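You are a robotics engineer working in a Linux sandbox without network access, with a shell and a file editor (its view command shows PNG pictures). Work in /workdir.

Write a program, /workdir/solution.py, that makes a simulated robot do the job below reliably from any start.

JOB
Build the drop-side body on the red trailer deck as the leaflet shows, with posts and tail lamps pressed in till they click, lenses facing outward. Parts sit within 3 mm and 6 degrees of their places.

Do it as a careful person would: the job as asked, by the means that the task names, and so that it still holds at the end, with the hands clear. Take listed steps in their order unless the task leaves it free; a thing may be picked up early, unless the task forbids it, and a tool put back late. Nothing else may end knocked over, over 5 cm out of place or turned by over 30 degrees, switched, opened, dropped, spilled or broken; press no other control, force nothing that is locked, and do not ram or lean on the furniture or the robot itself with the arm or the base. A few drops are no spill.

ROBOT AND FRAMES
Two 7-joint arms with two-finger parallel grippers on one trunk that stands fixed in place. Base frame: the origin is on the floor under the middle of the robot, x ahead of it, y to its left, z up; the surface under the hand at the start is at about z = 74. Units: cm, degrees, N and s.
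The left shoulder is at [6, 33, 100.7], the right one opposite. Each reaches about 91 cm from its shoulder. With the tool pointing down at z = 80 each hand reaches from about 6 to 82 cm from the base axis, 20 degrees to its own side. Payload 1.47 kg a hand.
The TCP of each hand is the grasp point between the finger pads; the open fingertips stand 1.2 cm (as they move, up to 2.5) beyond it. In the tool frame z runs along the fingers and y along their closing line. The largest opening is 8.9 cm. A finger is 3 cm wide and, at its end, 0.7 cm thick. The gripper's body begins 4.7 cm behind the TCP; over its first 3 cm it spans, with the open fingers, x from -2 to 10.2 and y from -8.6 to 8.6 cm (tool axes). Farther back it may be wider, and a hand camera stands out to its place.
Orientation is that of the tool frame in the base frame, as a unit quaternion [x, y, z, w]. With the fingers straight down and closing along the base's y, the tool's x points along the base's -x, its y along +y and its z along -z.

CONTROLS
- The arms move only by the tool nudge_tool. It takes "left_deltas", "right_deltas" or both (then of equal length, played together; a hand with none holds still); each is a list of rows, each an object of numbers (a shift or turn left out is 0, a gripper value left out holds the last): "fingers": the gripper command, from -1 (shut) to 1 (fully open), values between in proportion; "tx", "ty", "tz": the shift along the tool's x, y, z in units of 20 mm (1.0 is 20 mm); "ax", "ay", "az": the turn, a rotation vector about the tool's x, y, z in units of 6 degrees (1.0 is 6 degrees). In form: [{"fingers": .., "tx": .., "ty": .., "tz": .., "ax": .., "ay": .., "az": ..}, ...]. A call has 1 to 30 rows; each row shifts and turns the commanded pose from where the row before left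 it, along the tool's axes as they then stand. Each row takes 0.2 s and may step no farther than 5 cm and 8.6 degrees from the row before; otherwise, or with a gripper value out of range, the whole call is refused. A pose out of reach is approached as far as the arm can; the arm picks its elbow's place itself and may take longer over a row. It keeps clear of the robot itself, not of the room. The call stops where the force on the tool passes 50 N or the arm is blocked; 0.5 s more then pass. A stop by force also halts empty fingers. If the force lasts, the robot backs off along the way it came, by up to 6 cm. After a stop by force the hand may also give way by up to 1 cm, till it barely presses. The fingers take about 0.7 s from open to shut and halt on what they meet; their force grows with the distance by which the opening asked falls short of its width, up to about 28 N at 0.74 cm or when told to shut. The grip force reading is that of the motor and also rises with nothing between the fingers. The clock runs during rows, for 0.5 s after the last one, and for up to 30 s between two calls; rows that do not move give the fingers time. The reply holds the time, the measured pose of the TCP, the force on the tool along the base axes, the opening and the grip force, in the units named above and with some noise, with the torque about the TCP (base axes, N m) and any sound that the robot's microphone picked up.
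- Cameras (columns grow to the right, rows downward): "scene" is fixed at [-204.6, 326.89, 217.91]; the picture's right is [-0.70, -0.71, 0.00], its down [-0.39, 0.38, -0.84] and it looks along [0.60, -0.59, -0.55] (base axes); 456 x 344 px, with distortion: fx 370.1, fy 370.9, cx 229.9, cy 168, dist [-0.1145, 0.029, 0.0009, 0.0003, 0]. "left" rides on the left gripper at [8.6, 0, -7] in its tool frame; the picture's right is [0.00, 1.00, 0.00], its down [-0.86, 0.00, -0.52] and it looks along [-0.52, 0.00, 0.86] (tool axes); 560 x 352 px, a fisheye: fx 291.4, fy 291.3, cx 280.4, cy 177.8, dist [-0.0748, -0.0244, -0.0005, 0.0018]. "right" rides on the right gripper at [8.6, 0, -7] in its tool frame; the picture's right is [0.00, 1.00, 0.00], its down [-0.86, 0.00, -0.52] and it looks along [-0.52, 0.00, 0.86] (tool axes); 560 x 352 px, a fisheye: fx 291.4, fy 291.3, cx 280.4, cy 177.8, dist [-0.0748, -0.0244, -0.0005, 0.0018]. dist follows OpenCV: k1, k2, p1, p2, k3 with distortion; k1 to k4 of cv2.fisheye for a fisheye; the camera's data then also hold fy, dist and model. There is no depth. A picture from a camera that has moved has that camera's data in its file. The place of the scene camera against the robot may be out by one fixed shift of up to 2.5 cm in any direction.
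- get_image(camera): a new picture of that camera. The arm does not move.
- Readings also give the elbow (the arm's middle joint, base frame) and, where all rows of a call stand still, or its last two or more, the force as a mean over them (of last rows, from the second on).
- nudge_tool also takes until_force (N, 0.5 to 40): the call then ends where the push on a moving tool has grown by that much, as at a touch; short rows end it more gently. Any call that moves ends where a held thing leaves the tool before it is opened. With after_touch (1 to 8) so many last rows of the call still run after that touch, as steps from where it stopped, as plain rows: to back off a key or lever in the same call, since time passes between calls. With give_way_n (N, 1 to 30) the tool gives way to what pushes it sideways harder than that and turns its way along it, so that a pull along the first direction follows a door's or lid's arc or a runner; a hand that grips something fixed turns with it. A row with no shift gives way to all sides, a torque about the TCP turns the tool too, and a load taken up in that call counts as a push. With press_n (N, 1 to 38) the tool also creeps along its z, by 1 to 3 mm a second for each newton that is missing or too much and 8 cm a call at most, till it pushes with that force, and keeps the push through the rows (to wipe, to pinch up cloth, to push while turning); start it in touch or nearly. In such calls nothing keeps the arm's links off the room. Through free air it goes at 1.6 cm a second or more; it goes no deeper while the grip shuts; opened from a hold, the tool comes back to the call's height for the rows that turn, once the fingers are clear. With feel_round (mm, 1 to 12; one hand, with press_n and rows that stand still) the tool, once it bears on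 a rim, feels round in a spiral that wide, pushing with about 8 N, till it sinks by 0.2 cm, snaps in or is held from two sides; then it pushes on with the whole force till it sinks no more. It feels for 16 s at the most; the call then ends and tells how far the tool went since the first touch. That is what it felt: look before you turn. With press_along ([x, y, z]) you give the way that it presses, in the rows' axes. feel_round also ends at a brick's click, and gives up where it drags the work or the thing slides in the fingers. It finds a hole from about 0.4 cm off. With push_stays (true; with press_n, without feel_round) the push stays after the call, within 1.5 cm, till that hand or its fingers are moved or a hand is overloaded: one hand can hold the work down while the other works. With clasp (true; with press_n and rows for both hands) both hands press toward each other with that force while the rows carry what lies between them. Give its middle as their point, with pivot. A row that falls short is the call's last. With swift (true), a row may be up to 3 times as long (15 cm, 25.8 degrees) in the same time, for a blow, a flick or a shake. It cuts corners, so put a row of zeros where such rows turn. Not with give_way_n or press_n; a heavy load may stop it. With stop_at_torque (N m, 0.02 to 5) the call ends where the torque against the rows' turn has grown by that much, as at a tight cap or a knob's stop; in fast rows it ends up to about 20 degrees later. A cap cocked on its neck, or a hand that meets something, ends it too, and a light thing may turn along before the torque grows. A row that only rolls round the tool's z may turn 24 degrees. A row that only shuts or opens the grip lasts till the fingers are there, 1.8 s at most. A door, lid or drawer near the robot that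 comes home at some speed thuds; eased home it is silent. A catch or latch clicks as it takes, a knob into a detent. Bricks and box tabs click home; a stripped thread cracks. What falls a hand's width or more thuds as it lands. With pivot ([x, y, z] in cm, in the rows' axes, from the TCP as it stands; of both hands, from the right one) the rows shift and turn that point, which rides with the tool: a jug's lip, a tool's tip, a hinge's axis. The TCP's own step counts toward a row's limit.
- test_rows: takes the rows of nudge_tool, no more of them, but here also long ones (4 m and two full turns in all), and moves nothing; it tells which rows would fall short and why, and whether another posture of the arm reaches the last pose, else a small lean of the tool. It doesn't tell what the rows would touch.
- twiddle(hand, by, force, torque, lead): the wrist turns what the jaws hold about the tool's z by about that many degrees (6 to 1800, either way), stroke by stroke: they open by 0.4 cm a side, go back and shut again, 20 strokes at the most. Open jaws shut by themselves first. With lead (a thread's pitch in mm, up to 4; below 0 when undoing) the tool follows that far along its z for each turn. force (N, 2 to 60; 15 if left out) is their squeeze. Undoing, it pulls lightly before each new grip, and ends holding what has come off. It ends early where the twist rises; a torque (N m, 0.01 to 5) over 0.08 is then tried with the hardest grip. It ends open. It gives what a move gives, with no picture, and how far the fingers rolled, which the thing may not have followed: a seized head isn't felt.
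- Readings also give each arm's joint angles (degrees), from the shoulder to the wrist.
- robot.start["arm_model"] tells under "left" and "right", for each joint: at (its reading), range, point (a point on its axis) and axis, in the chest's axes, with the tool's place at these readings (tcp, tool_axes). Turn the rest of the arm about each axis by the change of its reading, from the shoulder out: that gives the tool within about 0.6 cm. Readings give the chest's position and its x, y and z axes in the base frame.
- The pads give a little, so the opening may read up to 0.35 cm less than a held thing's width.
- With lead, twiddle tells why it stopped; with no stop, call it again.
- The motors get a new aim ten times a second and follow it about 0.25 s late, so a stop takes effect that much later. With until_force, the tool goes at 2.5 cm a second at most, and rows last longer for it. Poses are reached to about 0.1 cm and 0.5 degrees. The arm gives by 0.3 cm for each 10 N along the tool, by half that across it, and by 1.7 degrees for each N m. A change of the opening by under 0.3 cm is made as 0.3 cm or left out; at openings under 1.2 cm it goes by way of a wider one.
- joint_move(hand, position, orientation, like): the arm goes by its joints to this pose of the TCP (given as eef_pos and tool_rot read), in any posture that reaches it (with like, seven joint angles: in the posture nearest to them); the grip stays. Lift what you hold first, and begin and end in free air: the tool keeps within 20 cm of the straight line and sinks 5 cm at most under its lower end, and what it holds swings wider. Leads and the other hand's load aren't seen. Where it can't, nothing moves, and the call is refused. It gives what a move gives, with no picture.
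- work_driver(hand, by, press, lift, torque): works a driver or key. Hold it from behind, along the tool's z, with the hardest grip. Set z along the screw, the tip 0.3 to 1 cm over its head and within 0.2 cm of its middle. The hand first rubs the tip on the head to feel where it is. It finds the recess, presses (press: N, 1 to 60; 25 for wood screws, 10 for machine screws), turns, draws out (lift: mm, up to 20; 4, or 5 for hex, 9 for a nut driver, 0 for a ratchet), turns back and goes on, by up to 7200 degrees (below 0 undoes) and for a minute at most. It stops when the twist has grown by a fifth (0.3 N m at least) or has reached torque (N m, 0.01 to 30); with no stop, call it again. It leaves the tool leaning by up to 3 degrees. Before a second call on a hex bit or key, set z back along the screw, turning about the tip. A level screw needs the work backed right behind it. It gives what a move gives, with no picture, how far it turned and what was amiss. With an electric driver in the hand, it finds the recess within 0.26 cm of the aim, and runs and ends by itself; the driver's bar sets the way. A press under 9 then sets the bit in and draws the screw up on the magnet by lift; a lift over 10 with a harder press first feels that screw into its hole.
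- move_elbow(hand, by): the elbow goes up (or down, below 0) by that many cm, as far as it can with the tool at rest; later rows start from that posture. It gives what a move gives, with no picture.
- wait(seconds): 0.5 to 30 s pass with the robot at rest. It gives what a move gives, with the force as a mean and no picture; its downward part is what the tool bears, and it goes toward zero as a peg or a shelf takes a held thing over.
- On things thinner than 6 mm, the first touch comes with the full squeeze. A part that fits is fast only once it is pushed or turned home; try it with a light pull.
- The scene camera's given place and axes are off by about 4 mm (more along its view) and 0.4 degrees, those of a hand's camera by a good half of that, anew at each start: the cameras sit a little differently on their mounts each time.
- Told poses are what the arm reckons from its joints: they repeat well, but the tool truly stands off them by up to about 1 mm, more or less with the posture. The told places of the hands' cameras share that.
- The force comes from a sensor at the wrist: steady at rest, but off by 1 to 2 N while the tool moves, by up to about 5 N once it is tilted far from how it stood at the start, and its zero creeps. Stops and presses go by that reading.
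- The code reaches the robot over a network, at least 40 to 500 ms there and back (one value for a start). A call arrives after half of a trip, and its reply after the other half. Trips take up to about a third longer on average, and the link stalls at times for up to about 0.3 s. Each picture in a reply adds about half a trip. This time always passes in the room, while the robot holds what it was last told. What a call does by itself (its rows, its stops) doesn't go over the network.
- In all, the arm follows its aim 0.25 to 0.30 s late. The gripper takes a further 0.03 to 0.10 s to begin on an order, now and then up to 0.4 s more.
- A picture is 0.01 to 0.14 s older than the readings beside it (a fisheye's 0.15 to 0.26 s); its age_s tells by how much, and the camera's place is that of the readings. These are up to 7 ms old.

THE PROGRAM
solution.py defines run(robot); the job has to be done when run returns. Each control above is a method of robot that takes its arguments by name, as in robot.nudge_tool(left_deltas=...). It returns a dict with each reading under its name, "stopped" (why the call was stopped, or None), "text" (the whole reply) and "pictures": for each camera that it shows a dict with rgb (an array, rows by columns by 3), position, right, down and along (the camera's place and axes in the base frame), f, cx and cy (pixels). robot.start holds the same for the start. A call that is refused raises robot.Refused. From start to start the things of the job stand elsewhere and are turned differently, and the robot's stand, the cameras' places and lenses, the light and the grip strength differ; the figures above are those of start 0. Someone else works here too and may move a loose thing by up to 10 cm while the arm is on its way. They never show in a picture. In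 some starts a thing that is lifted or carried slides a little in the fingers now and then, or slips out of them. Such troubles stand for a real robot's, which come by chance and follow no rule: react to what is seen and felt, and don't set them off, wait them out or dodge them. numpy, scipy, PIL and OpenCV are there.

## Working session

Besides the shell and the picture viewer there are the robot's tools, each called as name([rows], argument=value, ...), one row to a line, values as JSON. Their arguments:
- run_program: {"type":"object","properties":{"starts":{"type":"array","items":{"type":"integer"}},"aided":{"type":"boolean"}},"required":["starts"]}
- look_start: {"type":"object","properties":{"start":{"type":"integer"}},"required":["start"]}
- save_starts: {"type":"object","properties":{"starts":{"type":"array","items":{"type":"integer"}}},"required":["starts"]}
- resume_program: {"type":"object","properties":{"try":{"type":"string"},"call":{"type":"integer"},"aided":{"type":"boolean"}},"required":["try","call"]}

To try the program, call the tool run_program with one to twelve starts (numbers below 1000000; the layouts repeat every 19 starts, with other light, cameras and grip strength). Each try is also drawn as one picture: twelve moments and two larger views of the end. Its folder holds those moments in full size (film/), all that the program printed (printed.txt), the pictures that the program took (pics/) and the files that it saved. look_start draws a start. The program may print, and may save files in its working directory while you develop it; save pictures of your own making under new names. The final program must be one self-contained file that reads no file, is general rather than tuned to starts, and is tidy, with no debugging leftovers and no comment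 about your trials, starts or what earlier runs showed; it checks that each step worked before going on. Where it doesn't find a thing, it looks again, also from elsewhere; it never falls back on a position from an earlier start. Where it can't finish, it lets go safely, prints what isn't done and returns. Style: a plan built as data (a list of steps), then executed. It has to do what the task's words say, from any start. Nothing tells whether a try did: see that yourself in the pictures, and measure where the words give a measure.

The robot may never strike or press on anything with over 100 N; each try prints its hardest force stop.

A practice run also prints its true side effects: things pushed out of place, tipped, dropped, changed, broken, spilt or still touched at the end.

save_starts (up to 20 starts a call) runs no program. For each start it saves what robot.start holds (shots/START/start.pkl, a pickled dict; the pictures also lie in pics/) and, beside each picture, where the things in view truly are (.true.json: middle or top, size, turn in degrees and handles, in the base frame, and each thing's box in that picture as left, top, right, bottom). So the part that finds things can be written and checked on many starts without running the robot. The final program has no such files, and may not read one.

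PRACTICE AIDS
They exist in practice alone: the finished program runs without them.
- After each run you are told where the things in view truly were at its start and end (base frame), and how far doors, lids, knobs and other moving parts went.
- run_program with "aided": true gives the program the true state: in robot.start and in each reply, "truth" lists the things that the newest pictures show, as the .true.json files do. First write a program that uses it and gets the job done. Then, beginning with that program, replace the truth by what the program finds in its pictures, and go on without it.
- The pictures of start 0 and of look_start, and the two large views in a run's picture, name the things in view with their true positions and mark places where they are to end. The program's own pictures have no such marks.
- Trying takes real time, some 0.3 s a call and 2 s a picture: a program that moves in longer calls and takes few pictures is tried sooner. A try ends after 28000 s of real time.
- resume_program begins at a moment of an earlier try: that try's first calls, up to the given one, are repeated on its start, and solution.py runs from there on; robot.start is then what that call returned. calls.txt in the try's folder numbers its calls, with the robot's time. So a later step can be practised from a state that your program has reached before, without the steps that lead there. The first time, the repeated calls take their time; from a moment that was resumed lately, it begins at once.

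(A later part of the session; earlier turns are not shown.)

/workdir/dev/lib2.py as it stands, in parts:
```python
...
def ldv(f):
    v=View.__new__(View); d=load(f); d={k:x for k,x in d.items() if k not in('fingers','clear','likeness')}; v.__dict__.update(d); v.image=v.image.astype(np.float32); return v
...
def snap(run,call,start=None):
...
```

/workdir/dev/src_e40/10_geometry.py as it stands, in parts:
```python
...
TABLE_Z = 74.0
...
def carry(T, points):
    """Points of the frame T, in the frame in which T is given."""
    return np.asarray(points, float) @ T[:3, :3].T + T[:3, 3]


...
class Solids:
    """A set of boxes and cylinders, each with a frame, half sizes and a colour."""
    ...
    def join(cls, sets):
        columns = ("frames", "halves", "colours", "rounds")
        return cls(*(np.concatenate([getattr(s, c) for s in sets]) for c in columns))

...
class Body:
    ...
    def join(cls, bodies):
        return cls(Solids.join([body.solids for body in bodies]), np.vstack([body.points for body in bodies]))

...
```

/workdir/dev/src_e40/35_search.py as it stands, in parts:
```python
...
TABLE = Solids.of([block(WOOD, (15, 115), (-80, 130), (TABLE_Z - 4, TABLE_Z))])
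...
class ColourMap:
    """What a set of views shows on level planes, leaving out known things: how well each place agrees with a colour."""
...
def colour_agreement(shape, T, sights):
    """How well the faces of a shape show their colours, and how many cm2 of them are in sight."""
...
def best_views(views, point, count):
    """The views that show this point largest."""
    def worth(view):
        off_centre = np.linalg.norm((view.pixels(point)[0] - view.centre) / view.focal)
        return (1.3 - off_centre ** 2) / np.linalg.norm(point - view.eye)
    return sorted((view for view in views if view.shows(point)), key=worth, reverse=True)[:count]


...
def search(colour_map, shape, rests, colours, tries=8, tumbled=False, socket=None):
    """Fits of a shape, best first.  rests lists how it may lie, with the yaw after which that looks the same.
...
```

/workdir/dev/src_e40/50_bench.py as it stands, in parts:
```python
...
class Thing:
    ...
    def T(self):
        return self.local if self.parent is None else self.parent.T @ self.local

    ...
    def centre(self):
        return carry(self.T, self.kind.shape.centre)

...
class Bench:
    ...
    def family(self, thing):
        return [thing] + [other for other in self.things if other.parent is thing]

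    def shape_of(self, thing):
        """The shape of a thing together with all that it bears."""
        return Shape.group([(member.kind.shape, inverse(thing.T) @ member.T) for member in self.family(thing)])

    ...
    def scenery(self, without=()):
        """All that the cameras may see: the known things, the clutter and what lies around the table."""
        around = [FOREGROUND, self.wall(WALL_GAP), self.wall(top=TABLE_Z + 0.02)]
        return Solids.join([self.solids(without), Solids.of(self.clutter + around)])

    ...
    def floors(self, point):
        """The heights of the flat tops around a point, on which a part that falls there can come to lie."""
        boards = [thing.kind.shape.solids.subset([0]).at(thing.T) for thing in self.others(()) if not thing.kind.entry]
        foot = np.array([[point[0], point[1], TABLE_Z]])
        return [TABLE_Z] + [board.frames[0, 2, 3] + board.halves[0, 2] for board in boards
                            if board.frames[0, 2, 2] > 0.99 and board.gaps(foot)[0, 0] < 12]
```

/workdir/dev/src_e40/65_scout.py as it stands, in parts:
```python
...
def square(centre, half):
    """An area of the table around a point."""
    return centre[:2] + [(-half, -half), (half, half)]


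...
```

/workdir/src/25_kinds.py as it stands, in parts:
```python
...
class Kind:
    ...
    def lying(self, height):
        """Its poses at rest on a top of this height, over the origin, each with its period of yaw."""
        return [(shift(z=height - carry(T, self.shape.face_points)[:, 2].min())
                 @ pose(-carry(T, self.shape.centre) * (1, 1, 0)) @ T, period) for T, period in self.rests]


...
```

View /workdir/v/b.png

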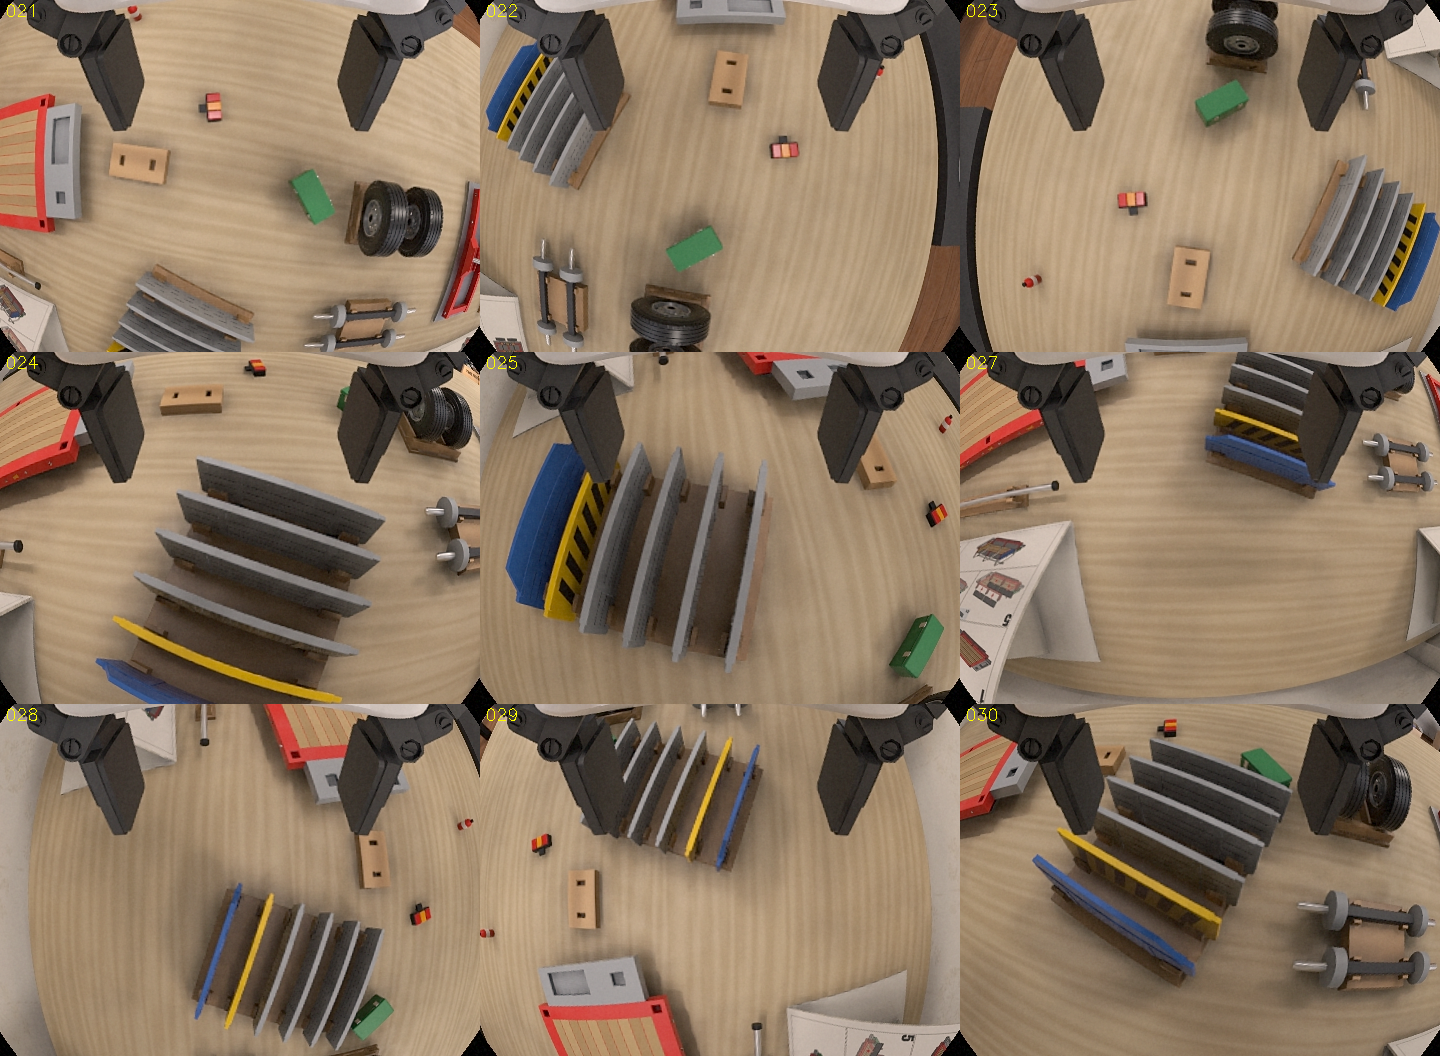

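View /workdir/v/a.png

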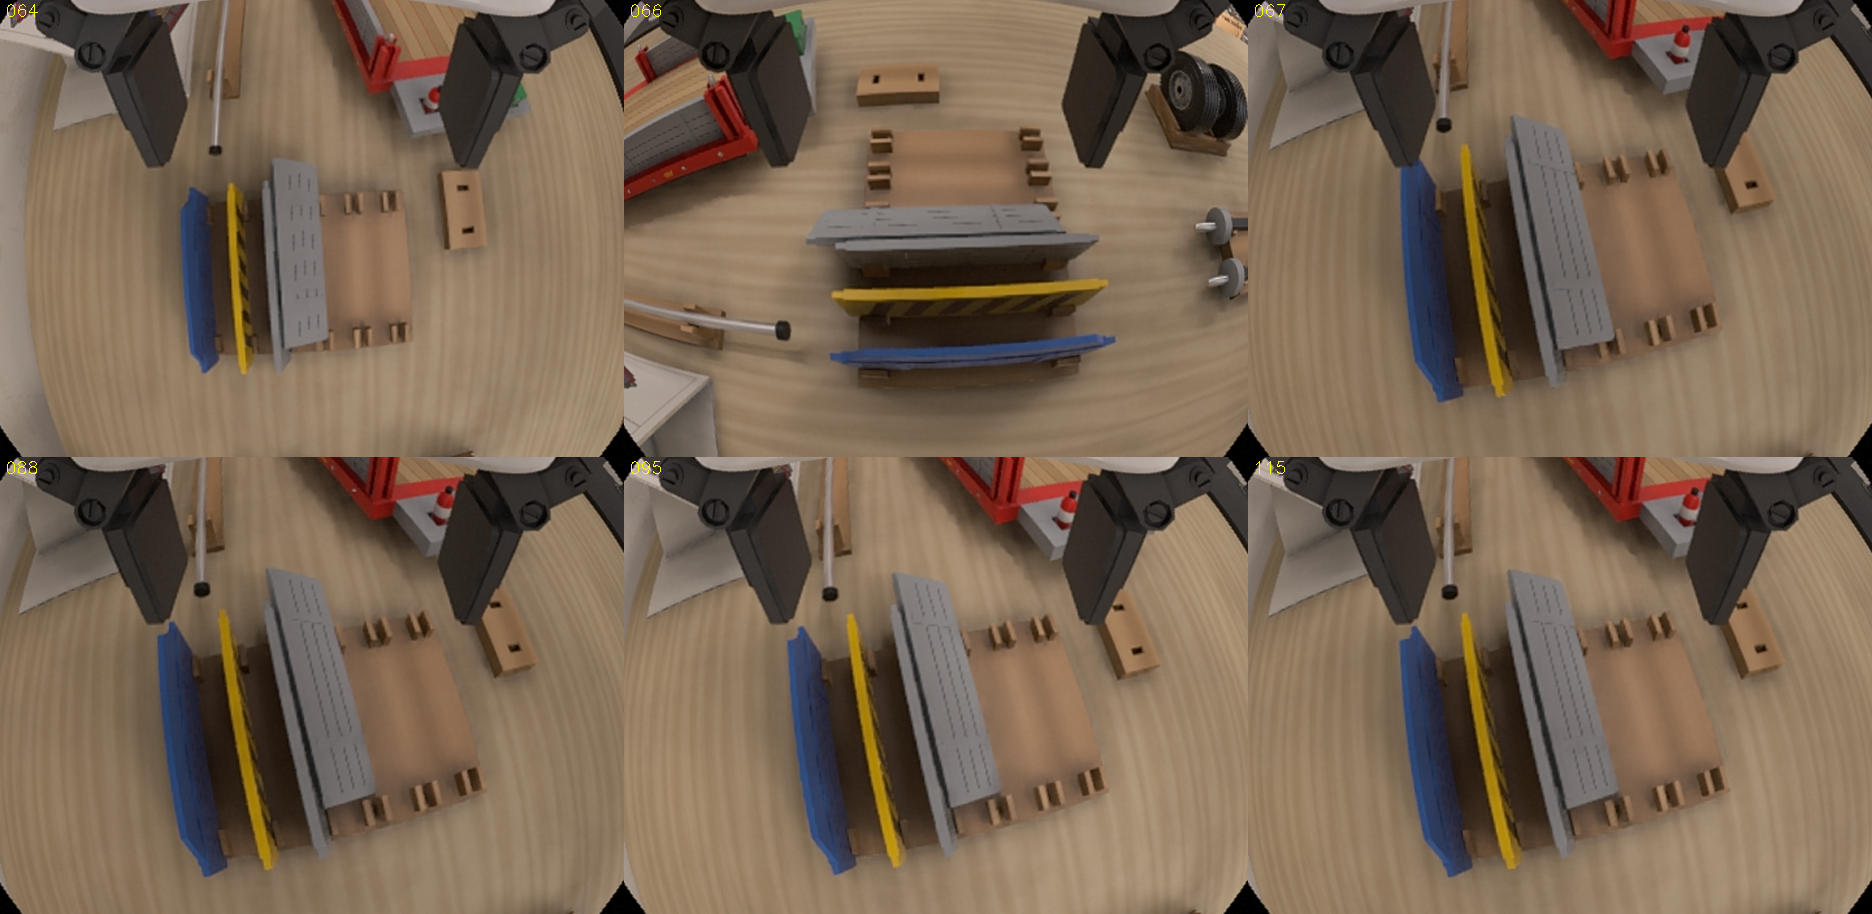

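```bash
cd /workdir; cat src/35_search.py; sed -n '/^def snap/,$p' dev/lib2.py
```

```text
# ---------------------------------------------------------------- finding things

TABLE = Solids.of([block(WOOD, (15, 115), (-80, 130), (TABLE_Z - 4, TABLE_Z))])
FOREGROUND = block(ANY, (-60, 27), (-80, 130), (TABLE_Z - 4, TABLE_Z + 0.02))
WORK_AREA = np.array([(26.0, -66.0), (100.0, 60.0)])
KIT_WIDTH = 98.0  # the stretch of the table, from its right end on, that holds only this kit
WALL_GAP = 2.0  # the widest that the gap between that end and the wall gets
CELL = 0.4
LOOK_ALIKES = {WOOD: (), AMBER: (AMBER, YELLOW, RED), BLACK: (BLACK, HOLE),
               GREY: (GREY, STEEL), STEEL: (GREY, STEEL)}


class ColourMap:
    """What a set of views shows on level planes, leaving out known things: how well each place agrees with a colour."""

    def __init__(self, views, known, area):
        self.views, self.known = views, known
        self.grid = np.stack(np.meshgrid(*(np.arange(low, high, CELL) for low, high in area.T)), axis=-1)
        self.renders = [view.render(known) for view in views]
        self.planes, self.layers = {}, {}

    def _plane(self, height):
        """For each view: where it shows the places of this plane, and how well."""
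        points = np.dstack([self.grid, np.full(self.grid.shape[:2], height)])
        for view, (ranges, colours) in zip(self.views, self.renders):
            pixels, inside = view.pixels(points)
            pixels, span = pixels.astype(np.float32), np.linalg.norm(points - view.eye, axis=2)
            nearest = cv2.erode(np.where(colours == WOOD, np.float32(1e4), ranges), np.ones((5, 5)))
            clear = cv2.remap(nearest, pixels, None, cv2.INTER_NEAREST) > span
            yield pixels, (inside * clear * (40 / span) ** 3).astype(np.float32)

    def layer(self, colour, height, witnesses=1):
        """The map of one colour on one plane, faded where fewer views than witnesses show the place."""
        height = round(height * 2) / 2
        if (colour, height) not in self.layers:
            if height not in self.planes:
                self.planes = {height: list(self._plane(height))}
            total, weights, count = 0.0, 0.05, 0
            for view, (ranges, colours), (pixels, weight) in zip(self.views, self.renders, self.planes[height]):
                explained = np.isin(colours, (ANY, WHITE) + LOOK_ALIKES.get(colour, (colour,))) & (ranges < 1e3)
                open_pixels = cv2.erode((~explained).astype(np.float32), np.ones((5, 5)))
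                weight = weight * cv2.remap(open_pixels, pixels, None, cv2.INTER_NEAREST)
                total = total + weight * cv2.remap(view.likeness(colour), pixels, None, cv2.INTER_LINEAR)
                weights, count = weights + weight, count + (weight > 0).astype(np.uint8)
            self.layers[colour, height] = total / weights, count
        agreement, count = self.layers[colour, height]
        return agreement * np.minimum(count / np.float32(witnesses), 1)


def stencils(shape, rest, colours):
    """For each telling colour, at two heights: where on that plane the shape shows the colour."""
    solids, faces = shape.solids.at(rest), carry(rest, shape.face_points)
    size = int(np.ceil((np.linalg.norm(faces[:, :2], axis=1).max() + 2.0) / CELL))
    grid = np.stack(np.meshgrid(*[np.arange(-size, size + 1) * CELL] * 2), axis=-1).reshape(-1, 2)
    eyes = [np.array([0, 0, 45.0])] + [carry(turn(z=a), (18, 0, 45)) for a in range(0, 360, 60)]
    for colour in [colour for colour in colours if colour in shape.face_colours] or [BROWN]:
        for height in {round(2 * h) / 2 for h in np.percentile(faces[shape.face_colours == colour, 2], (50, 85))}:
            points = np.c_[grid, np.full(len(grid), height)]
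            seen = [solids.cast(eye + rest[:3, 3] * UP, unit(points - eye - rest[:3, 3] * UP))[1] for eye in eyes]
            share = np.mean(np.array(seen) == colour, axis=0).reshape(2 * size + 1, -1).astype(np.float32)
            if share.max() > 0.3:
                inner = share ** 2
                ring = cv2.dilate((share > 0.4 * share.max()).astype(np.float32), np.ones((7, 7))) * (1 - share) ** 3
                yield colour, height, inner.sum(), inner / inner.sum() - 0.8 * ring / ring.sum()


def likely_poses(colour_map, shape, rest, colours, period, count):
    """The most promising poses of a shape that lies as in rest, at any place and heading."""
    tints, heights, areas, kernels = zip(*stencils(shape, rest, colours))
    layers, size = list(map(colour_map.layer, tints, heights)), len(kernels[0])
    step = min(20.0, np.degrees(1.0 / (CELL * size / 2 - 1.6)))
    found = []
    for yaw in np.linspace(0, period, max(1, int(np.ceil(period / step))), endpoint=False):
        warp = cv2.getRotationMatrix2D((size // 2, size // 2), -yaw, 1)
        scores = [cv2.filter2D(layer, -1, cv2.warpAffine(kernel, warp, (size, size)), borderType=cv2.BORDER_CONSTANT)
                  for layer, kernel in zip(layers, kernels)]
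        score = np.exp(np.average(np.log(np.maximum(scores, 0) + 0.05), axis=0, weights=np.sqrt(areas))) - 0.05
        rows, columns = np.nonzero((score >= cv2.dilate(score, np.ones((5, 5)))) & (score > 0.04))
        found += [(score[r, c], yaw, colour_map.grid[r, c]) for r, c in zip(rows, columns)]
    chosen = []
    for score, yaw, place in sorted(found, key=lambda entry: -entry[0])[:3000]:
        nearby = [(np.linalg.norm(place - p), abs((yaw - y + period / 2) % period - period / 2))
                  for _, y, p in chosen if np.linalg.norm(place - p) < 3.0]
        if len(nearby) < 3 and all(gap > 1.5 or turned > 2.5 * step for gap, turned in nearby):
            chosen.append((score, yaw, place))
        if len(chosen) == count:
            break
    return [(score, shift(*place) @ turn(z=yaw) @ rest) for score, yaw, place in chosen]


def tumbled_poses(colour_map, shape, colours, count=5, swarm=1500):
    """The most promising poses of a shape that may lean in any way: a swarm of poses climbs toward its colours."""
    heights, chance = TABLE_Z + np.arange(-0.5, 22, 0.5), np.random.default_rng(0)
    volume = np.array([[colour_map.layer(colour, height, 2) for colour in colours] for height in heights]) ** 2
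    volume = np.concatenate([volume, volume.max(axis=1, keepdims=True)], axis=1).transpose(1, 3, 2, 0)
    origin, cell = np.r_[colour_map.grid[0, 0], heights[0]], np.array([CELL, CELL, 0.5])
    taken = colour_map.known.fill(origin, cell, volume.shape[1:])
    volume[:-1, taken], volume[-1, taken] = -1, 0
    inner = chance.choice(np.nonzero(np.isin(shape.face_colours, colours))[0], 70)
    outer = shape.face_points + shape.face_normals
    points = np.vstack([shape.face_points[inner], chance.choice(outer[shape.solids.gaps(outer).min(axis=0) > 0.9], 50)])
    points -= shape.centre
    tints = [colours.index(colour) for colour in shape.face_colours[inner]] + [-1] * 50
    weights = np.r_[np.full(70, 1 / 70), np.full(50, -0.7 / 50)]
    levers = np.sqrt((points ** 2).sum(axis=1).mean() - (points ** 2).mean(axis=0))

    def worth(places, turns):
        cells = np.rint((points @ np.swapaxes(turns, 1, 2) + places[:, None] - origin) / cell).astype(int)
        x, y, z = np.clip(cells, 0, np.array(volume.shape[1:]) - 1).T
        return volume[tints, x.T, y.T, z.T] @ weights

    odds = volume[-1].ravel().astype(float) ** 4 + 1e-12
    seeds = np.transpose(np.unravel_index(chance.choice(len(odds), swarm, p=odds / odds.sum()), volume.shape[1:]))
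    turns = Rotation.from_quat(chance.normal(size=(swarm, 4))).as_matrix()
    places = origin + seeds * cell - (turns @ chance.choice(points[:70], swarm)[..., None])[..., 0]
    scores = worth(places, turns)
    for stride in np.geomspace(1.2, 0.08, 120):
        steps = stride * chance.normal(size=(swarm, 6)) * (chance.random((swarm, 6)) < 0.6)
        new_places = places + (turns @ steps[:, :3, None])[..., 0]
        new_turns = turns @ Rotation.from_rotvec(steps[:, 3:] / levers).as_matrix()
        new_scores = worth(new_places, new_turns)
        better = new_scores > scores
        places[better], turns[better], scores[better] = new_places[better], new_turns[better], new_scores[better]
    chosen = []
    for i in np.argsort(-scores)[:300]:
        T = pose(places[i], turns[i]) @ pose(-shape.centre)
        apart = (shape.solids.at(other).gaps(carry(T, shape.face_points[inner])).min(axis=0).mean() for other in chosen)
        if len(chosen) < count and all(gap > 0.2 for gap in apart):
            chosen.append(T)
    return chosen


def tipped_poses(colour_map, shape, T, count=4, swarm=4000):
    """The most promising poses of a shape that has tipped out of the pose T about one of its lowest points."""
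    chance, points = np.random.default_rng(0), carry(T, shape.face_points)
    feet = chance.choice(points[points[:, 2] < points[:, 2].min() + 0.1], swarm)
    turns = Rotation.from_rotvec(chance.normal(0, 0.25, (swarm, 3))).as_matrix()
    probes = chance.choice(len(points), 60)
    places = (points[probes] - feet[:, None]) @ np.swapaxes(turns, 1, 2) + feet[:, None]
    worth = sum(view.agreement(shape.face_colours[probes], view.pixels(places)[0]).mean(axis=1)
                for view in best_views(colour_map.views, points.mean(axis=0), 4))
    tips = (pose(feet[i], turns[i]) @ pose(-feet[i]) for i in np.argsort(-np.atleast_1d(worth))[:200])
    possible = (tip @ T for tip in tips if not colour_map.known.meet(carry(tip, points), -0.5))
    return list(itertools.islice(possible, count))


def colour_agreement(shape, T, sights):
    """How well the faces of a shape show their colours, and how many cm2 of them are in sight."""
    total = area = 0.0
    for view, others in sights:
        points, eye = carry(T, shape.face_points), view.eye
        pixels, inside = view.pixels(points)
        rays = unit(points - eye)
        facing = -(rays * (shape.face_normals @ T[:3, :3].T)).sum(axis=1)
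        keep = inside & (facing > 0.1) & (shape.face_colours != ANY)
        keep &= np.arange(len(keep)) % (1 + keep.sum() // 400) == 0
        met = Solids.join([shape.solids.at(T), others]).cast(eye, rays[keep])[0]
        keep[keep] = met > np.linalg.norm(points[keep] - eye, axis=1) - 0.05
        weights = (facing * shape.face_areas)[keep]
        total += float(weights @ view.agreement(shape.face_colours[keep], pixels[keep]))
        area += float(weights.sum())
    return total / (area + 1e-6), area


def uprightness(kind, T, sights):
    """Above 0 if a panel's dark markings lie as they should at this pose, below 0 if it is upside down."""
    lines = np.array([(x, 0.3, z + aside)
                      for x in np.linspace(-6, 6, 61) for z in kind.marks for aside in (-0.3, 0, 0.3)])
    contrasts = []
    for view, others in sights:
        eye = view.eye
        front = T @ BOTH_SIDES[int(carry(inverse(T), eye)[1] < 0)]
        points = np.array([carry(front, lines), carry(front @ UPSIDE_DOWN, lines)])
        (pixels, inside), rays = view.pixels(points), points - eye
        free = others.cast(eye, unit(rays).reshape(-1, 3))[0].reshape(2, -1) > np.linalg.norm(rays, axis=2) - 0.1
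        clear = (inside & free & (unit(rays) @ front[:3, 1] < -0.45)).reshape(2, -1, 3).all(axis=(0, 2))
        shades = view.shades(pixels)
        contrasts += list(((shades[0] - shades[1]).reshape(-1, 3) @ (0.5, -1, 0.5))[clear])
    return np.sum(contrasts) / (len(contrasts) + 30)


def cap_offset(T, view, others):
    """How far along the pole its dark end caps lie from where this pose has them; 0 if the view does not tell."""
    offsets, eye, worth = np.arange(-5, 5.01, 0.1), view.eye, 0.0
    near_side = 0.3 * unit(carry(inverse(T), eye) * (0, 1, 1))
    for end in (-1, 1):
        points = carry(T, (offsets[:, None] + end * np.array([16.7, 17.55, 18.5]))[..., None] * (1, 0, 0) + near_side)
        (pixels, inside), rays = view.pixels(points), points - eye
        free = others.cast(eye, unit(rays).reshape(-1, 3))[0].reshape(-1, 3) > np.linalg.norm(rays, axis=2) - 0.3
        clear = (inside & free & (np.abs(unit(rays) @ T[:3, 0]) < 0.85)).all(axis=1)
        inner, cap, outer = view.shades(pixels).T
        worth += clear * np.maximum(np.minimum(inner, outer) - cap, 0) * view.agreement(STEEL, pixels[:, 0])
    peak = np.maximum(worth - 0.4 * worth.max(), 0) * (np.abs(offsets - offsets[worth.argmax()]) < 1)
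    return np.average(offsets, weights=peak) if worth.max() > 0.3 else 0.0


def best_views(views, point, count):
    """The views that show this point largest."""
    def worth(view):
        off_centre = np.linalg.norm((view.pixels(point)[0] - view.centre) / view.focal)
        return (1.3 - off_centre ** 2) / np.linalg.norm(point - view.eye)
    return sorted((view for view in views if view.shows(point)), key=worth, reverse=True)[:count]


def level_pivot(shape, T):
    """A frame in the middle of the shape whose axes are those of the base."""
    return pose(shape.centre, T[:3, :3].T)


def verify(shape, guess, freedom, views, others, reaches=(7, 4, 2)):
    """Fits the shape near a guess.  The fit's merit tells how well both edges and colours agree."""
    pivot = level_pivot(shape, guess)
    sights = [(view, Solids.join([others, view.fingers])) for view in best_views(views, (guess @ pivot)[:3, 3], 4)]
    fit = fit_shape(shape, guess, freedom, sights, reaches, pivot)
    fit.merit = fit.support * colour_agreement(shape, fit.T, sights)[0] * min(1.0, fit.amount / 8) if sights else 0.0
    return fit


def tumbled_fits(colour_map, shape, colours, hints):
    """Fits of a shape that may lean in any way, best first.  Its colours leave open which way round it lies."""
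    def fit(T, reaches, looseness=1.0):
        freedom = looseness * np.array([0.4, 0.4, 0.4, 8, 8, 8])
        return verify(shape, T, freedom, colour_map.views, colour_map.known, reaches)

    def is_borne(fit):
        """Whether it sinks into nothing, and touches more than the steep face of the leaflet."""
        gaps = colour_map.known.gaps(carry(fit.T, shape.body.points))
        return gaps.min() > -0.5 and gaps[colour_map.known.colours != WHITE].min() < 0.5

    def best_first(fits):
        return sorted(filter(is_borne, fits), key=lambda fit: -fit.merit)

    centre, chance = pose(shape.centre), np.random.default_rng(0)
    flips = [centre @ flip @ inverse(centre) for flip in (np.eye(4), turn(x=180), turn(y=180), turn(z=180))]
    rough = [fit(T @ flip, (5, 3)) for T in tumbled_poses(colour_map, shape, colours) for flip in flips]
    rough += [fit(T, (5, 3)) for T in hints]
    fits = best_first(fit(best.T, (4, 3, 2)) for best in sorted(rough, key=lambda fit: -fit.merit)[:4])
    for edge in chance.integers(len(shape.edges), size=40 * bool(fits)):  # tips the best about one of its edges
        point, way = shape.edge_points[edge], shape.edge_ways[edge]
        hinge = pose(point + chance.normal(0, 0.5) * way, rotation_of(chance.uniform(-55, 55) * way)) @ pose(-point)
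        if not colour_map.known.meet(carry(fits[0].T @ hinge, shape.body.points), -1.0):
            fits[:1] = best_first([fits[0], fit(fits[0].T @ hinge, (9, 5, 3, 2), 2.0)])[:1]
    return fits


def lies_level(shape, T, known):
    """Whether one level top bears nearly all of the shape at this pose."""
    footprint = carry(T, shape.body.points)
    footprint[:, 2] = footprint[:, 2].min()
    below, above = (known.gaps(footprint + rise * UP).min(axis=0) for rise in (-0.3, 0.45))
    return ((below < 0) & (above > -0.3)).mean() > 0.9


def search(colour_map, shape, rests, colours, tries=8, tumbled=False, socket=None):
    """Fits of a shape, best first.  rests lists how it may lie, with the yaw after which that looks the same.

    If it may have tumbled, it may also lean in any way, or have tipped out of its pose in a socket.
    """
    fits = []
    for rest, period in rests:
        seeds = likely_poses(colour_map, shape, rest, colours, period, tries)
        fits += [verify(shape, T, (0.6, 0.6, 0.06, 0.3, 0.3, 8), colour_map.views, colour_map.known)
                 for score, T in seeds if score > 0.4 * seeds[0][0]]
    fits = [fit for fit in fits if not colour_map.known.meet(carry(fit.T, shape.face_points) + 0.6 * UP, -0.45)]
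    if tumbled:
        hints = [fit.T for fit in sorted(fits, key=lambda fit: -fit.merit)[:2]]
        hints += [] if socket is None else tipped_poses(colour_map, shape, socket)
        fits = [fit if lies_level(shape, fit.T, colour_map.known) else fit.doubted(0.8) for fit in fits]
        fits += [fit.doubted(0.85) for fit in tumbled_fits(colour_map, shape, colours, hints)]
    return sorted(fits, key=lambda fit: -fit.merit)


def find_leaflet(views, known):
    """The leaflet leans on its stand at the back of the table and faces the robot."""
    shape = Shape.of(leaflet_pieces()[:1], 0.6)
    sights = [(view, Solids.join([known, view.fingers])) for view in best_views(views, np.array([86.0, 0.0, 80.0]), 4)]
    guesses = [shift(x, y, TABLE_Z) @ turn(z=yaw)
               for x in range(74, 99, 3) for y in range(-30, 31, 5) for yaw in (-16, -8, 0, 8, 16)]
    face = shape.face_points[shape.face_normals[:, 0] < -0.5][::7]
    strip = np.array([(x, y, 0) for x in (-1.5, -3.0) for y in np.linspace(-21, 21, 15)]
                     + [(x, y, 0) for x in (1.0, 4.0, 7.0) for y in (-25, -23, 23, 25)])

    def share(points, colours):
        seen = [np.maximum(*(view.agreement(colour, pixels[inside]) for colour in colours))
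                for view, _ in sights for pixels, inside in [view.pixels(points)]]
        return np.concatenate(seen).sum() / (sum(map(len, seen)) + 10)

    guesses.sort(key=lambda T: -share(carry(T, face), (WHITE, GREY)) * share(carry(T, strip), (WOOD, BROWN)) ** 2)
    best, guesses = Fit(guesses[0]), guesses[:6]
    for _ in range(3):
        for guess in guesses:
            start = shift(guess[0, 3], guess[1, 3], TABLE_Z) @ turn(z=heading(guess))
            fit = fit_shape(shape, start, (2, 3, 0.2, 0.3, 1.5, 5), sights, (20, 12, 6, 3), pose(shape.centre))
            best = max(best, fit, key=lambda fit: fit.support)
            if best.support > 0.85:
                return best
        guesses = [best.T @ shift(x, y) @ turn(z=yaw)
                   for y in (-4, 4, 0, -8, 8) for x, yaw in ((0, 0), (-3, 0), (2, -10), (2, 10))]
    return best


def table_end(views, known):
    """Where the table ends on the right; a wall stands there."""
    colour_map = ColourMap(views, known, np.array([(35.0, -76.0), (90.0, -46.0)]))
    bare = np.percentile(colour_map.layer(WOOD, TABLE_Z), 75, axis=1) < 0.55
    return colour_map.grid[bare, 0, 1].max(initial=-76.0)


class Clutter:
    """Columns that enclose whatever else stands on the table: all that no view has seen past."""

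    CELL, LEVELS = 1.5, TABLE_Z + np.arange(0.8, 34, 2.0)

    def __init__(self, views, known, right_end):
        self.xs, self.ys = np.arange(36, 101, self.CELL), np.arange(right_end + KIT_WIDTH, 78, self.CELL)
        self.voxels = np.stack(np.meshgrid(self.xs, self.ys, self.LEVELS, indexing="ij"), axis=-1)
        self.free, self.seen = np.zeros(self.voxels.shape[:3], bool), np.zeros(self.voxels.shape[:3], int)
        for view in views:
            self.seen += self.carve(view, known, wary=False)

    def carve(self, view, known, wary=True):
        """Frees what lies before the bare table and, unless wary, before known things.  Returns what is in sight."""
        ranges, colours = view.render(known)
        wooden = ((view.likeness(WOOD) > 0.4) & (view.likeness(HOLE) < 0.85)).astype(np.uint8)
        explained = cv2.erode(wooden, np.ones((11, 11) if wary else (3, 3)))
        if not wary:
            explained |= cv2.dilate(((colours != WOOD) & (ranges < 1e3)).astype(np.uint8), np.ones((9, 9)))
        pixels, in_sight = view.pixels(self.voxels)
        column, row = np.rint(np.where(in_sight[..., None], pixels, 0)).astype(int).transpose(3, 0, 1, 2)
        nearest = cv2.erode(ranges, np.ones((9, 9)))[row, column]
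        in_sight &= np.linalg.norm(self.voxels - view.eye, axis=3) < nearest + 2.0
        self.free |= in_sight & (explained[row, column] > 0) & (nearest < 1e3)
        return in_sight

    def pieces(self):
        solid, half = ~self.free & (self.seen[..., :1] > 0), self.CELL / 2
        for level in (3, 2, 1, 0):
            solid[..., level] |= solid[..., level + 1] & (self.seen[..., level + 1] > 1)
        pieces = []
        for y, counts in zip(self.ys, np.cumprod(solid, axis=2).sum(axis=2).T):
            for count, run in itertools.groupby(zip(counts, self.xs), key=lambda entry: entry[0]):
                run = [x for _, x in run]
                if count:
                    pieces.append(block(ANY, (run[0] - half, run[-1] + half), (y - half, y + half),
                                        (TABLE_Z, self.LEVELS[count - 1] + 1.0)))
        return pieces
def snap(run,call,start=None):
    d=load(f'/workdir/runs/{run}/s_{call:04d}.pkl')
    class Rb: start=load(f"/workdir/shots/{int(run.split('start')[1])%19}/start.pkl")
    Rb.start.update({k:v for k,v in d['start'].items() if k!='pictures'})
    B=Builder(Rb); b=B.bench; b.clutter=d['clutter'][0 if 'right_end' in d else 1:]; b.right_end=d.get('right_end') or d['voxels']['edge']; b.things=[Thing(KINDS[n],l) for n,l,_,_ in d['things']]; b.deck=b.things[0]
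    for t,(_,_,p,seat) in zip(b.things,d['things']):
        t.parent=None if p is None else b.arms[HANDS.index(p)] if isinstance(p,str) else b.things[p]; t.seat=None if seat is None else PLAN[seat[0]].seats[seat[1]]
        if isinstance(p,str): t.parent.load=t
    for t,(lost,so) in zip(b.things,d['extra']): t.lost=lost; t.socket=so and (b.things[so[0]],so[1])
    for a,(m,aim,bal,g,tm) in zip(b.arms,d['arms']):
        a.mount,a.aim,a.T=m,aim,aim; a.joints=a.kinematics.solve(aim)[0][0]; a.grip=None if g is None else a.load.kind.grips[g]
        if a.grip: a.opening=a.grip.width
    return B
def desc(r):
    o=''
    for m in r:
        t=m.place@m.grip.tool; o+=f"{m.act[0]}{m.arm.hand[0].upper()}{np.degrees(np.arccos(np.clip(-t[2,2],-1,1))):.0f}"; st=strains(m.arm,t)[0]; o+=(f'({st:.0f})' if st>8 else '')+'-'
    return o[:-1]
```

```bash
cd /workdir; sed -n '/^class Fit/,$p' src/30_vision.py; cat src/50_bench.py; cat dev/y86.py
```

```text
class Fit:
    """A pose of a shape, and how well the pictures bear it out."""
    T: np.ndarray
    support: float = 0.0  # the share of the expected edges that were found in place
    amount: float = 0.0   # how much edge was expected
    merit: float = 0.0    # how well edges and colours agree together

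    def good(self, support=0.45, amount=6.0):
        return self.support >= support and self.amount >= amount

    def doubted(self, factor):
        return replace(self, merit=factor * self.merit)


def fit_shape(shape, guess, freedom, sights, reaches=(6, 3, 2), pivot=None):
    """Refines the pose of a shape from its edges.

    sights lists (view, other solids).  freedom gives the spread of the guess along and about the
    axes of pivot, a frame that rides with the shape.
    """
    pivot = np.eye(4) if pivot is None else pivot
    freedom, state = np.maximum(np.asarray(freedom, float), 1e-4), np.zeros(6)
    T, found, amount = guess, 0.0, 0.0
    for reach in reaches:
        matched = []
        for view, others in sights:
            edges = expected_edges(view, shape, T, others)
            if len(edges.points):
                matched.append((view, edges) + match_edges(view, edges, T, reach))
        for scale in (0.5 * reach, 0.35 * reach, 0.25 * reach):
            normal, pull, found, amount = np.diag(freedom ** -2), -state / freedom ** 2, 0.0, 0.0
            for view, edges, rays, trust in matched:
                error, slope, points = edge_errors(view, edges, T, rays)
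                slopes = twist_slopes(T @ pivot, slope, points)
                weight = edges.weights * trust / (1 + (error / scale) ** 2) ** 2
                normal += slopes.T @ (slopes * weight[:, None])
                pull -= slopes.T @ (weight * error)
                found += float(edges.weights @ (np.minimum(1.5 * trust, 1) * (np.abs(error) < 1.2)))
                amount += float(edges.weights.sum())
            state = state + np.linalg.solve(normal, pull)
            T = guess @ pivot @ twist(state) @ inverse(pivot)
    return Fit(T, found / max(amount, 1e-6), amount)


# ---------------------------------------------------------------- what is where

@dataclass(eq=False)
class Thing:
    """A thing on the bench.  It rides with its parent, if it has one: a holder, the deck or an arm."""
    kind: Kind
    local: np.ndarray
    parent: object = None
    seat: np.ndarray = None  # where it has been fitted
    socket: tuple = None     # the holder and the pose in it that it last left or was about to take
    lost: bool = False
    strayed: bool = False    # whether it has ever been lost
    refits: int = 0          # how often it had to be fitted anew
    clarity: float = 0.5     # the share of its edges that a view has to show to confirm it

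    @property
    def T(self):
        return self.local if self.parent is None else self.parent.T @ self.local

    @property
    def centre(self):
        return carry(self.T, self.kind.shape.centre)

    def put(self, T, parent):
        self.local, self.parent, self.lost = (T if parent is None else inverse(parent.T) @ T), parent, False

    def lose(self):
        """Notes that the thing is no longer where it was."""
        if isinstance(self.parent, Thing):
            self.socket = self.socket or (self.parent, self.local)
        self.put(self.T, None)
        self.seat, self.lost, self.strayed = None, True, True


class Bench:
    """All that is known of the table and the things on it.  Until seen, its right end and its back count as taken."""

    def __init__(self, arms):
        self.arms, self.things, self.deck = arms, [], None
        self.right_end = min([-53] + [arm.body.at(arm.T).points[:, 1].min() - 2 for arm in arms])
        self.clutter = [block(ANY, (86, 120), (-70, 130), (70, 102))]

    @property
    def comb(self):
        return next(thing for thing in self.things if thing.kind is COMB)

    @property
    def loads(self):
        return [arm.load for arm in self.arms if arm.load is not None]

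    def add(self, kind, T):
        thing = Thing(kind, T)
        self.things += [thing] + [Thing(part, local, thing) for part, local in kind.load]
        return thing

    def family(self, thing):
        return [thing] + [other for other in self.things if other.parent is thing]

    def shape_of(self, thing):
        """The shape of a thing together with all that it bears."""
        return Shape.group([(member.kind.shape, inverse(thing.T) @ member.T) for member in self.family(thing)])

    def others(self, without):
        return [thing for thing in self.things if thing not in without and not thing.lost]

    def solids(self, without=()):
        return Solids.join([TABLE] + [thing.kind.shape.solids.at(thing.T) for thing in self.others(without)])

    def wall(self, gap=0.0, top=200.0):
        return block(ANY, (-30, 120), (-100, self.right_end - gap), (TABLE_Z - 4, top))

    def scenery(self, without=()):
        """All that the cameras may see: the known things, the clutter and what lies around the table."""
        around = [FOREGROUND, self.wall(WALL_GAP), self.wall(top=TABLE_Z + 0.02)]
        return Solids.join([self.solids(without), Solids.of(self.clutter + around)])

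    def room(self, without=()):
        """All that a hand has to keep clear of, apart from the other hand."""
        fixed = Solids.join([TABLE, Solids.of(self.clutter + [self.wall()])])
        tops = fixed.frames[:, :3, 3] + fixed.halves * UP
        return Body.join([Body(fixed, tops)] + [thing.kind.shape.body.at(thing.T) for thing in self.others(without)])

    def top(self):
        """The height of the highest thing of the kit that stands on the table."""
        standing = [thing for thing in self.others(self.loads) if thing.kind is not LEAFLET]
        return max([TABLE_Z + 10] + [carry(thing.T, thing.kind.shape.body.points)[:, 2].max() for thing in standing])

    def floors(self, point):
        """The heights of the flat tops around a point, on which a part that falls there can come to lie."""
        boards = [thing.kind.shape.solids.subset([0]).at(thing.T) for thing in self.others(()) if not thing.kind.entry]
        foot = np.array([[point[0], point[1], TABLE_Z]])
        return [TABLE_Z] + [board.frames[0, 2, 3] + board.halves[0, 2] for board in boards
                            if board.frames[0, 2, 2] > 0.99 and board.gaps(foot)[0, 0] < 12]
from lib2 import *
import sys
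B=snap('048_start128',int(sys.argv[1])); b=B.bench
part=[t for t in b.things if t.kind is LAMP and t.seat is None][0]; print(part.centre,part.lost,b.right_end)
room=b.room(without=[part]); pts=carry(part.T,part.kind.shape.body.points)+.4*UP; G=part.kind.grips; print(len(G))
t0=time.time(); rows=[]
for y in np.arange(-16,-54,-2.):
    r='%4.0f '%y
    for x in np.arange(54,80,2.):
        by=np.array([x,y,0])-part.centre*(1,1,0); T=moved(part.T,by)
        if room.solids.meet(pts+by,-.1): r+='  #'; continue
        n=sum(has_room(g,T,room) for a in b.arms for g,s in zip(G,strains(a,[T@g.tool for g in G])) if s<DEAREST)
        r+='%3d'%n
    print(r)
print(time.time()-t0)
```

```bash
cd /workdir/dev; cat > y91.py <<'E'
from lib2 import *
# y91.py run call kind views...
run,call,name=sys.argv[1],int(sys.argv[2]),sys.argv[3]; run=glob.glob('/workdir/runs/'+run+'*')[0].split('/')[-1]
B=snap(run,call); b=B.bench; thing=[t for t in b.things if t.lost][0]; kind=thing.kind; shape=b.shape_of(thing)
views=[ldv(f'/workdir/runs/{run}/v_{int(i):03d}.pkl') for i in sys.argv[4:]]
known=b.scenery(without=b.family(thing)); centre=np.r_[thing.centre[:2],TABLE_Z+2]
rests=[r for h in b.floors(centre) for r in kind.lying(h)]; print(b.floors(centre),thing.centre)
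cm=ColourMap(views,known,square(centre,16+shape.radius)); t0=time.time()
for f in search(cm,shape,rests,kind.colours,tumbled=True)[:8]:
    sights=[(v,Solids.join([known,v.fingers])) for v in best_views(views,carry(f.T,shape.centre),4)]
    print('%.2f sup %.2f amt %.0f'%(f.merit,f.support,f.amount),'col %.2f area %.1f'%colour_agreement(shape,f.T,sights),carry(f.T,shape.centre),f.T[2,:3],'full area %.1f'%colour_agreement(shape,f.T,[(v,TABLE) for v,_ in sights])[1])
print(time.time()-t0)
E
export OMP_NUM_THREADS=1; python y91.py 050_start144 72 lamp 21 22 23 & python y91.py 050_start144 72 lamp 21 22 23 24 25 > /tmp/o2; wait; cat /tmp/o2; grep -n -B3 -A22 "def likeness" ../src/30_vision.py; grep -n -A10 "def agreement" ../src/30_vision.py; grep -n -A8 "def lamp_shape" ../src/20_shapes.py
```

```text
[74.0, np.float64(75.5)] [53.68 40.07 74.6 ]
0.68 sup 0.83 amt 13 col 0.98 area 4.9 [71.43 33.64 75.67] [-0.97  0.1   0.23] full area 14.5
0.42 sup 0.63 amt 19 col 0.83 area 6.7 [70.41 32.2  76.82] [-0. -0. -1.] full area 11.9
0.37 sup 0.53 amt 18 col 0.83 area 6.7 [70.48 32.38 76.82] [-0.02 -0.04 -1.  ] full area 11.7
0.35 sup 0.57 amt 94 col 0.61 area 18.9 [46.61 35.69 74.6 ] [ 1. -0. -0.] full area 18.9
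0.33 sup 0.46 amt 12 col 0.91 area 5.4 [71.16 33.29 76.1 ] [-1. -0. -0.] full area 14.0
0.29 sup 0.37 amt 15 col 0.91 area 6.6 [72.76 34.39 77.55] [-0.4   0.09 -0.91] full area 10.8
0.26 sup 0.34 amt 14 col 0.97 area 10.0 [71.79 33.39 76.82] [-0.  0. -1.] full area 12.3
0.26 sup 0.41 amt 17 col 0.77 area 7.4 [70.39 31.59 76.82] [ 0. -0. -1.] full area 12.2
4.667499303817749
[74.0, np.float64(75.5)] [53.68 40.07 74.6 ]
0.40 sup 0.65 amt 118 col 0.61 area 24.4 [46.63 35.72 74.59] [ 1.  0. -0.] full area 24.4
0.39 sup 0.76 amt 113 col 0.60 area 23.9 [46.53 35.65 74.41] [ 0.99  0.12 -0.05] full area 23.9
0.25 sup 0.38 amt 23 col 0.79 area 4.7 [70.27 34.06 75.22] [-0.03  0.02 -1.  ] full area 21.7
0.24 sup 0.31 amt 80 col 0.93 area 22.0 [71.71 36.74 77.72] [-0.63  0.09  0.77] full area 25.6
0.21 sup 0.33 amt 22 col 0.79 area 4.8 [70.29 34.05 75.32] [-0.  0. -1.] full area 21.8
0.19 sup 0.33 amt 11 col 0.70 area 5.8 [70.88 33.11 75.32] [-0. -0. -1.] full area 19.7
0.18 sup 0.23 amt 14 col 0.81 area 7.0 [70.13 34.79 74.6 ] [-1.  0.  0.] full area 28.7
0.17 sup 0.49 amt 123 col 0.44 area 23.3 [46.87 35.77 76.1 ] [ 1.  0. -0.] full area 23.3
6.209183692932129
99-        local = np.concatenate([flat * (np.sin(angle) / bent)[..., None], np.cos(angle)[..., None]], axis=-1)
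100-        return local @ self.camera[:3, :3].T
101-
102:    def likeness(self, colour):
103-        """A map of how well each pixel agrees with a colour, from 0 to 1."""
104-        return self._likenesses[colour] / np.float32(255)
105-
106-    @cached_property
107-    def _likenesses(self):
108-        smooth = cv2.GaussianBlur(self.image, (0, 0), 0.9)
109-        logs = np.log(smooth + 6)
110-        a, b = logs[..., 0] - logs[..., 1], logs[..., 2] - logs[..., 1]
111-        value = smooth.max(axis=2)
112-        wood = (np.abs(a - 0.19) < 0.1) & (np.abs(b + 0.29) < 0.12) & (value > 45)
113-        level = float(np.median(value[wood])) if wood.sum() > 2000 else 120.0
114-        grain = (2.0 / (smooth.mean(axis=2) + 6)) ** 2
115-        maps = np.empty((ANY + 1,) + a.shape, np.float32)
116-        for colour, (a0, b0, sa, sb, darkest, brightest) in PALETTE.items():
117-            off = tint_error(a, a0) ** 2 / (sa * sa + grain) + tint_error(b, b0) ** 2 / (sb * sb + grain)
118-            lit = np.clip((value / level - darkest) / 0.1 + 1, 0, 1)
119-            lit *= np.clip((brightest - value / level) / 0.15 + 1, 0, 1)
120-            maps[colour] = lit / (1 + (off / 4) ** 2)
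121-        maps[HOLE] = np.clip((0.75 - value / level) / 0.3, 0, 1)
122-        maps[STEEL] = maps[[STEEL, GREY, WHITE]].max(axis=0)
123-        maps[ANY] = 0.6
124-        return np.rint(255 * maps).astype(np.uint8)
130:    def agreement(self, colours, pixels):
131-        """How well these pixels agree with these colours, from 0 to 1."""
132-        height, width = self.image.shape[:2]
133-        column = np.clip(np.rint(pixels[..., 0]).astype(int), 0, width - 1)
134-        row = np.clip(np.rint(pixels[..., 1]).astype(int), 0, height - 1)
135-        return self._likenesses[colours, row, column] / 255
136-
137-
138-@dataclass
139-class Edges:
140-    """The points of a model's edges that a view should show, with the colours on their two sides."""
67:def lamp_shape():
68-    lenses = [block(colour, (0.5, 0.7), 0.48, (0.06, 1.56), shift(0, y))
69-              for colour, y in ((RED, -1.05), (AMBER, 0), (RED, 1.05))]
70-    return Shape.of(lenses + [block(BLACK, 0.5, 1.7, (0, 1.62)), block(BLACK, 0.19, 0.5, (-1.02, 0))], 0.1)
71-
72-
73-def toolbox_shape():
74-    latches = [block(ANY, 1.44, 0.27, (1.55, 2.7), shift(0, y)) for y in (-1.6, 1.6)]
75-    return Shape.of([block(GREEN, 1.33, 2.75, (0, 2.5)), block(GREEN, 1.39, 2.8, (2.5, 3.05))] + latches, 0.15)
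```

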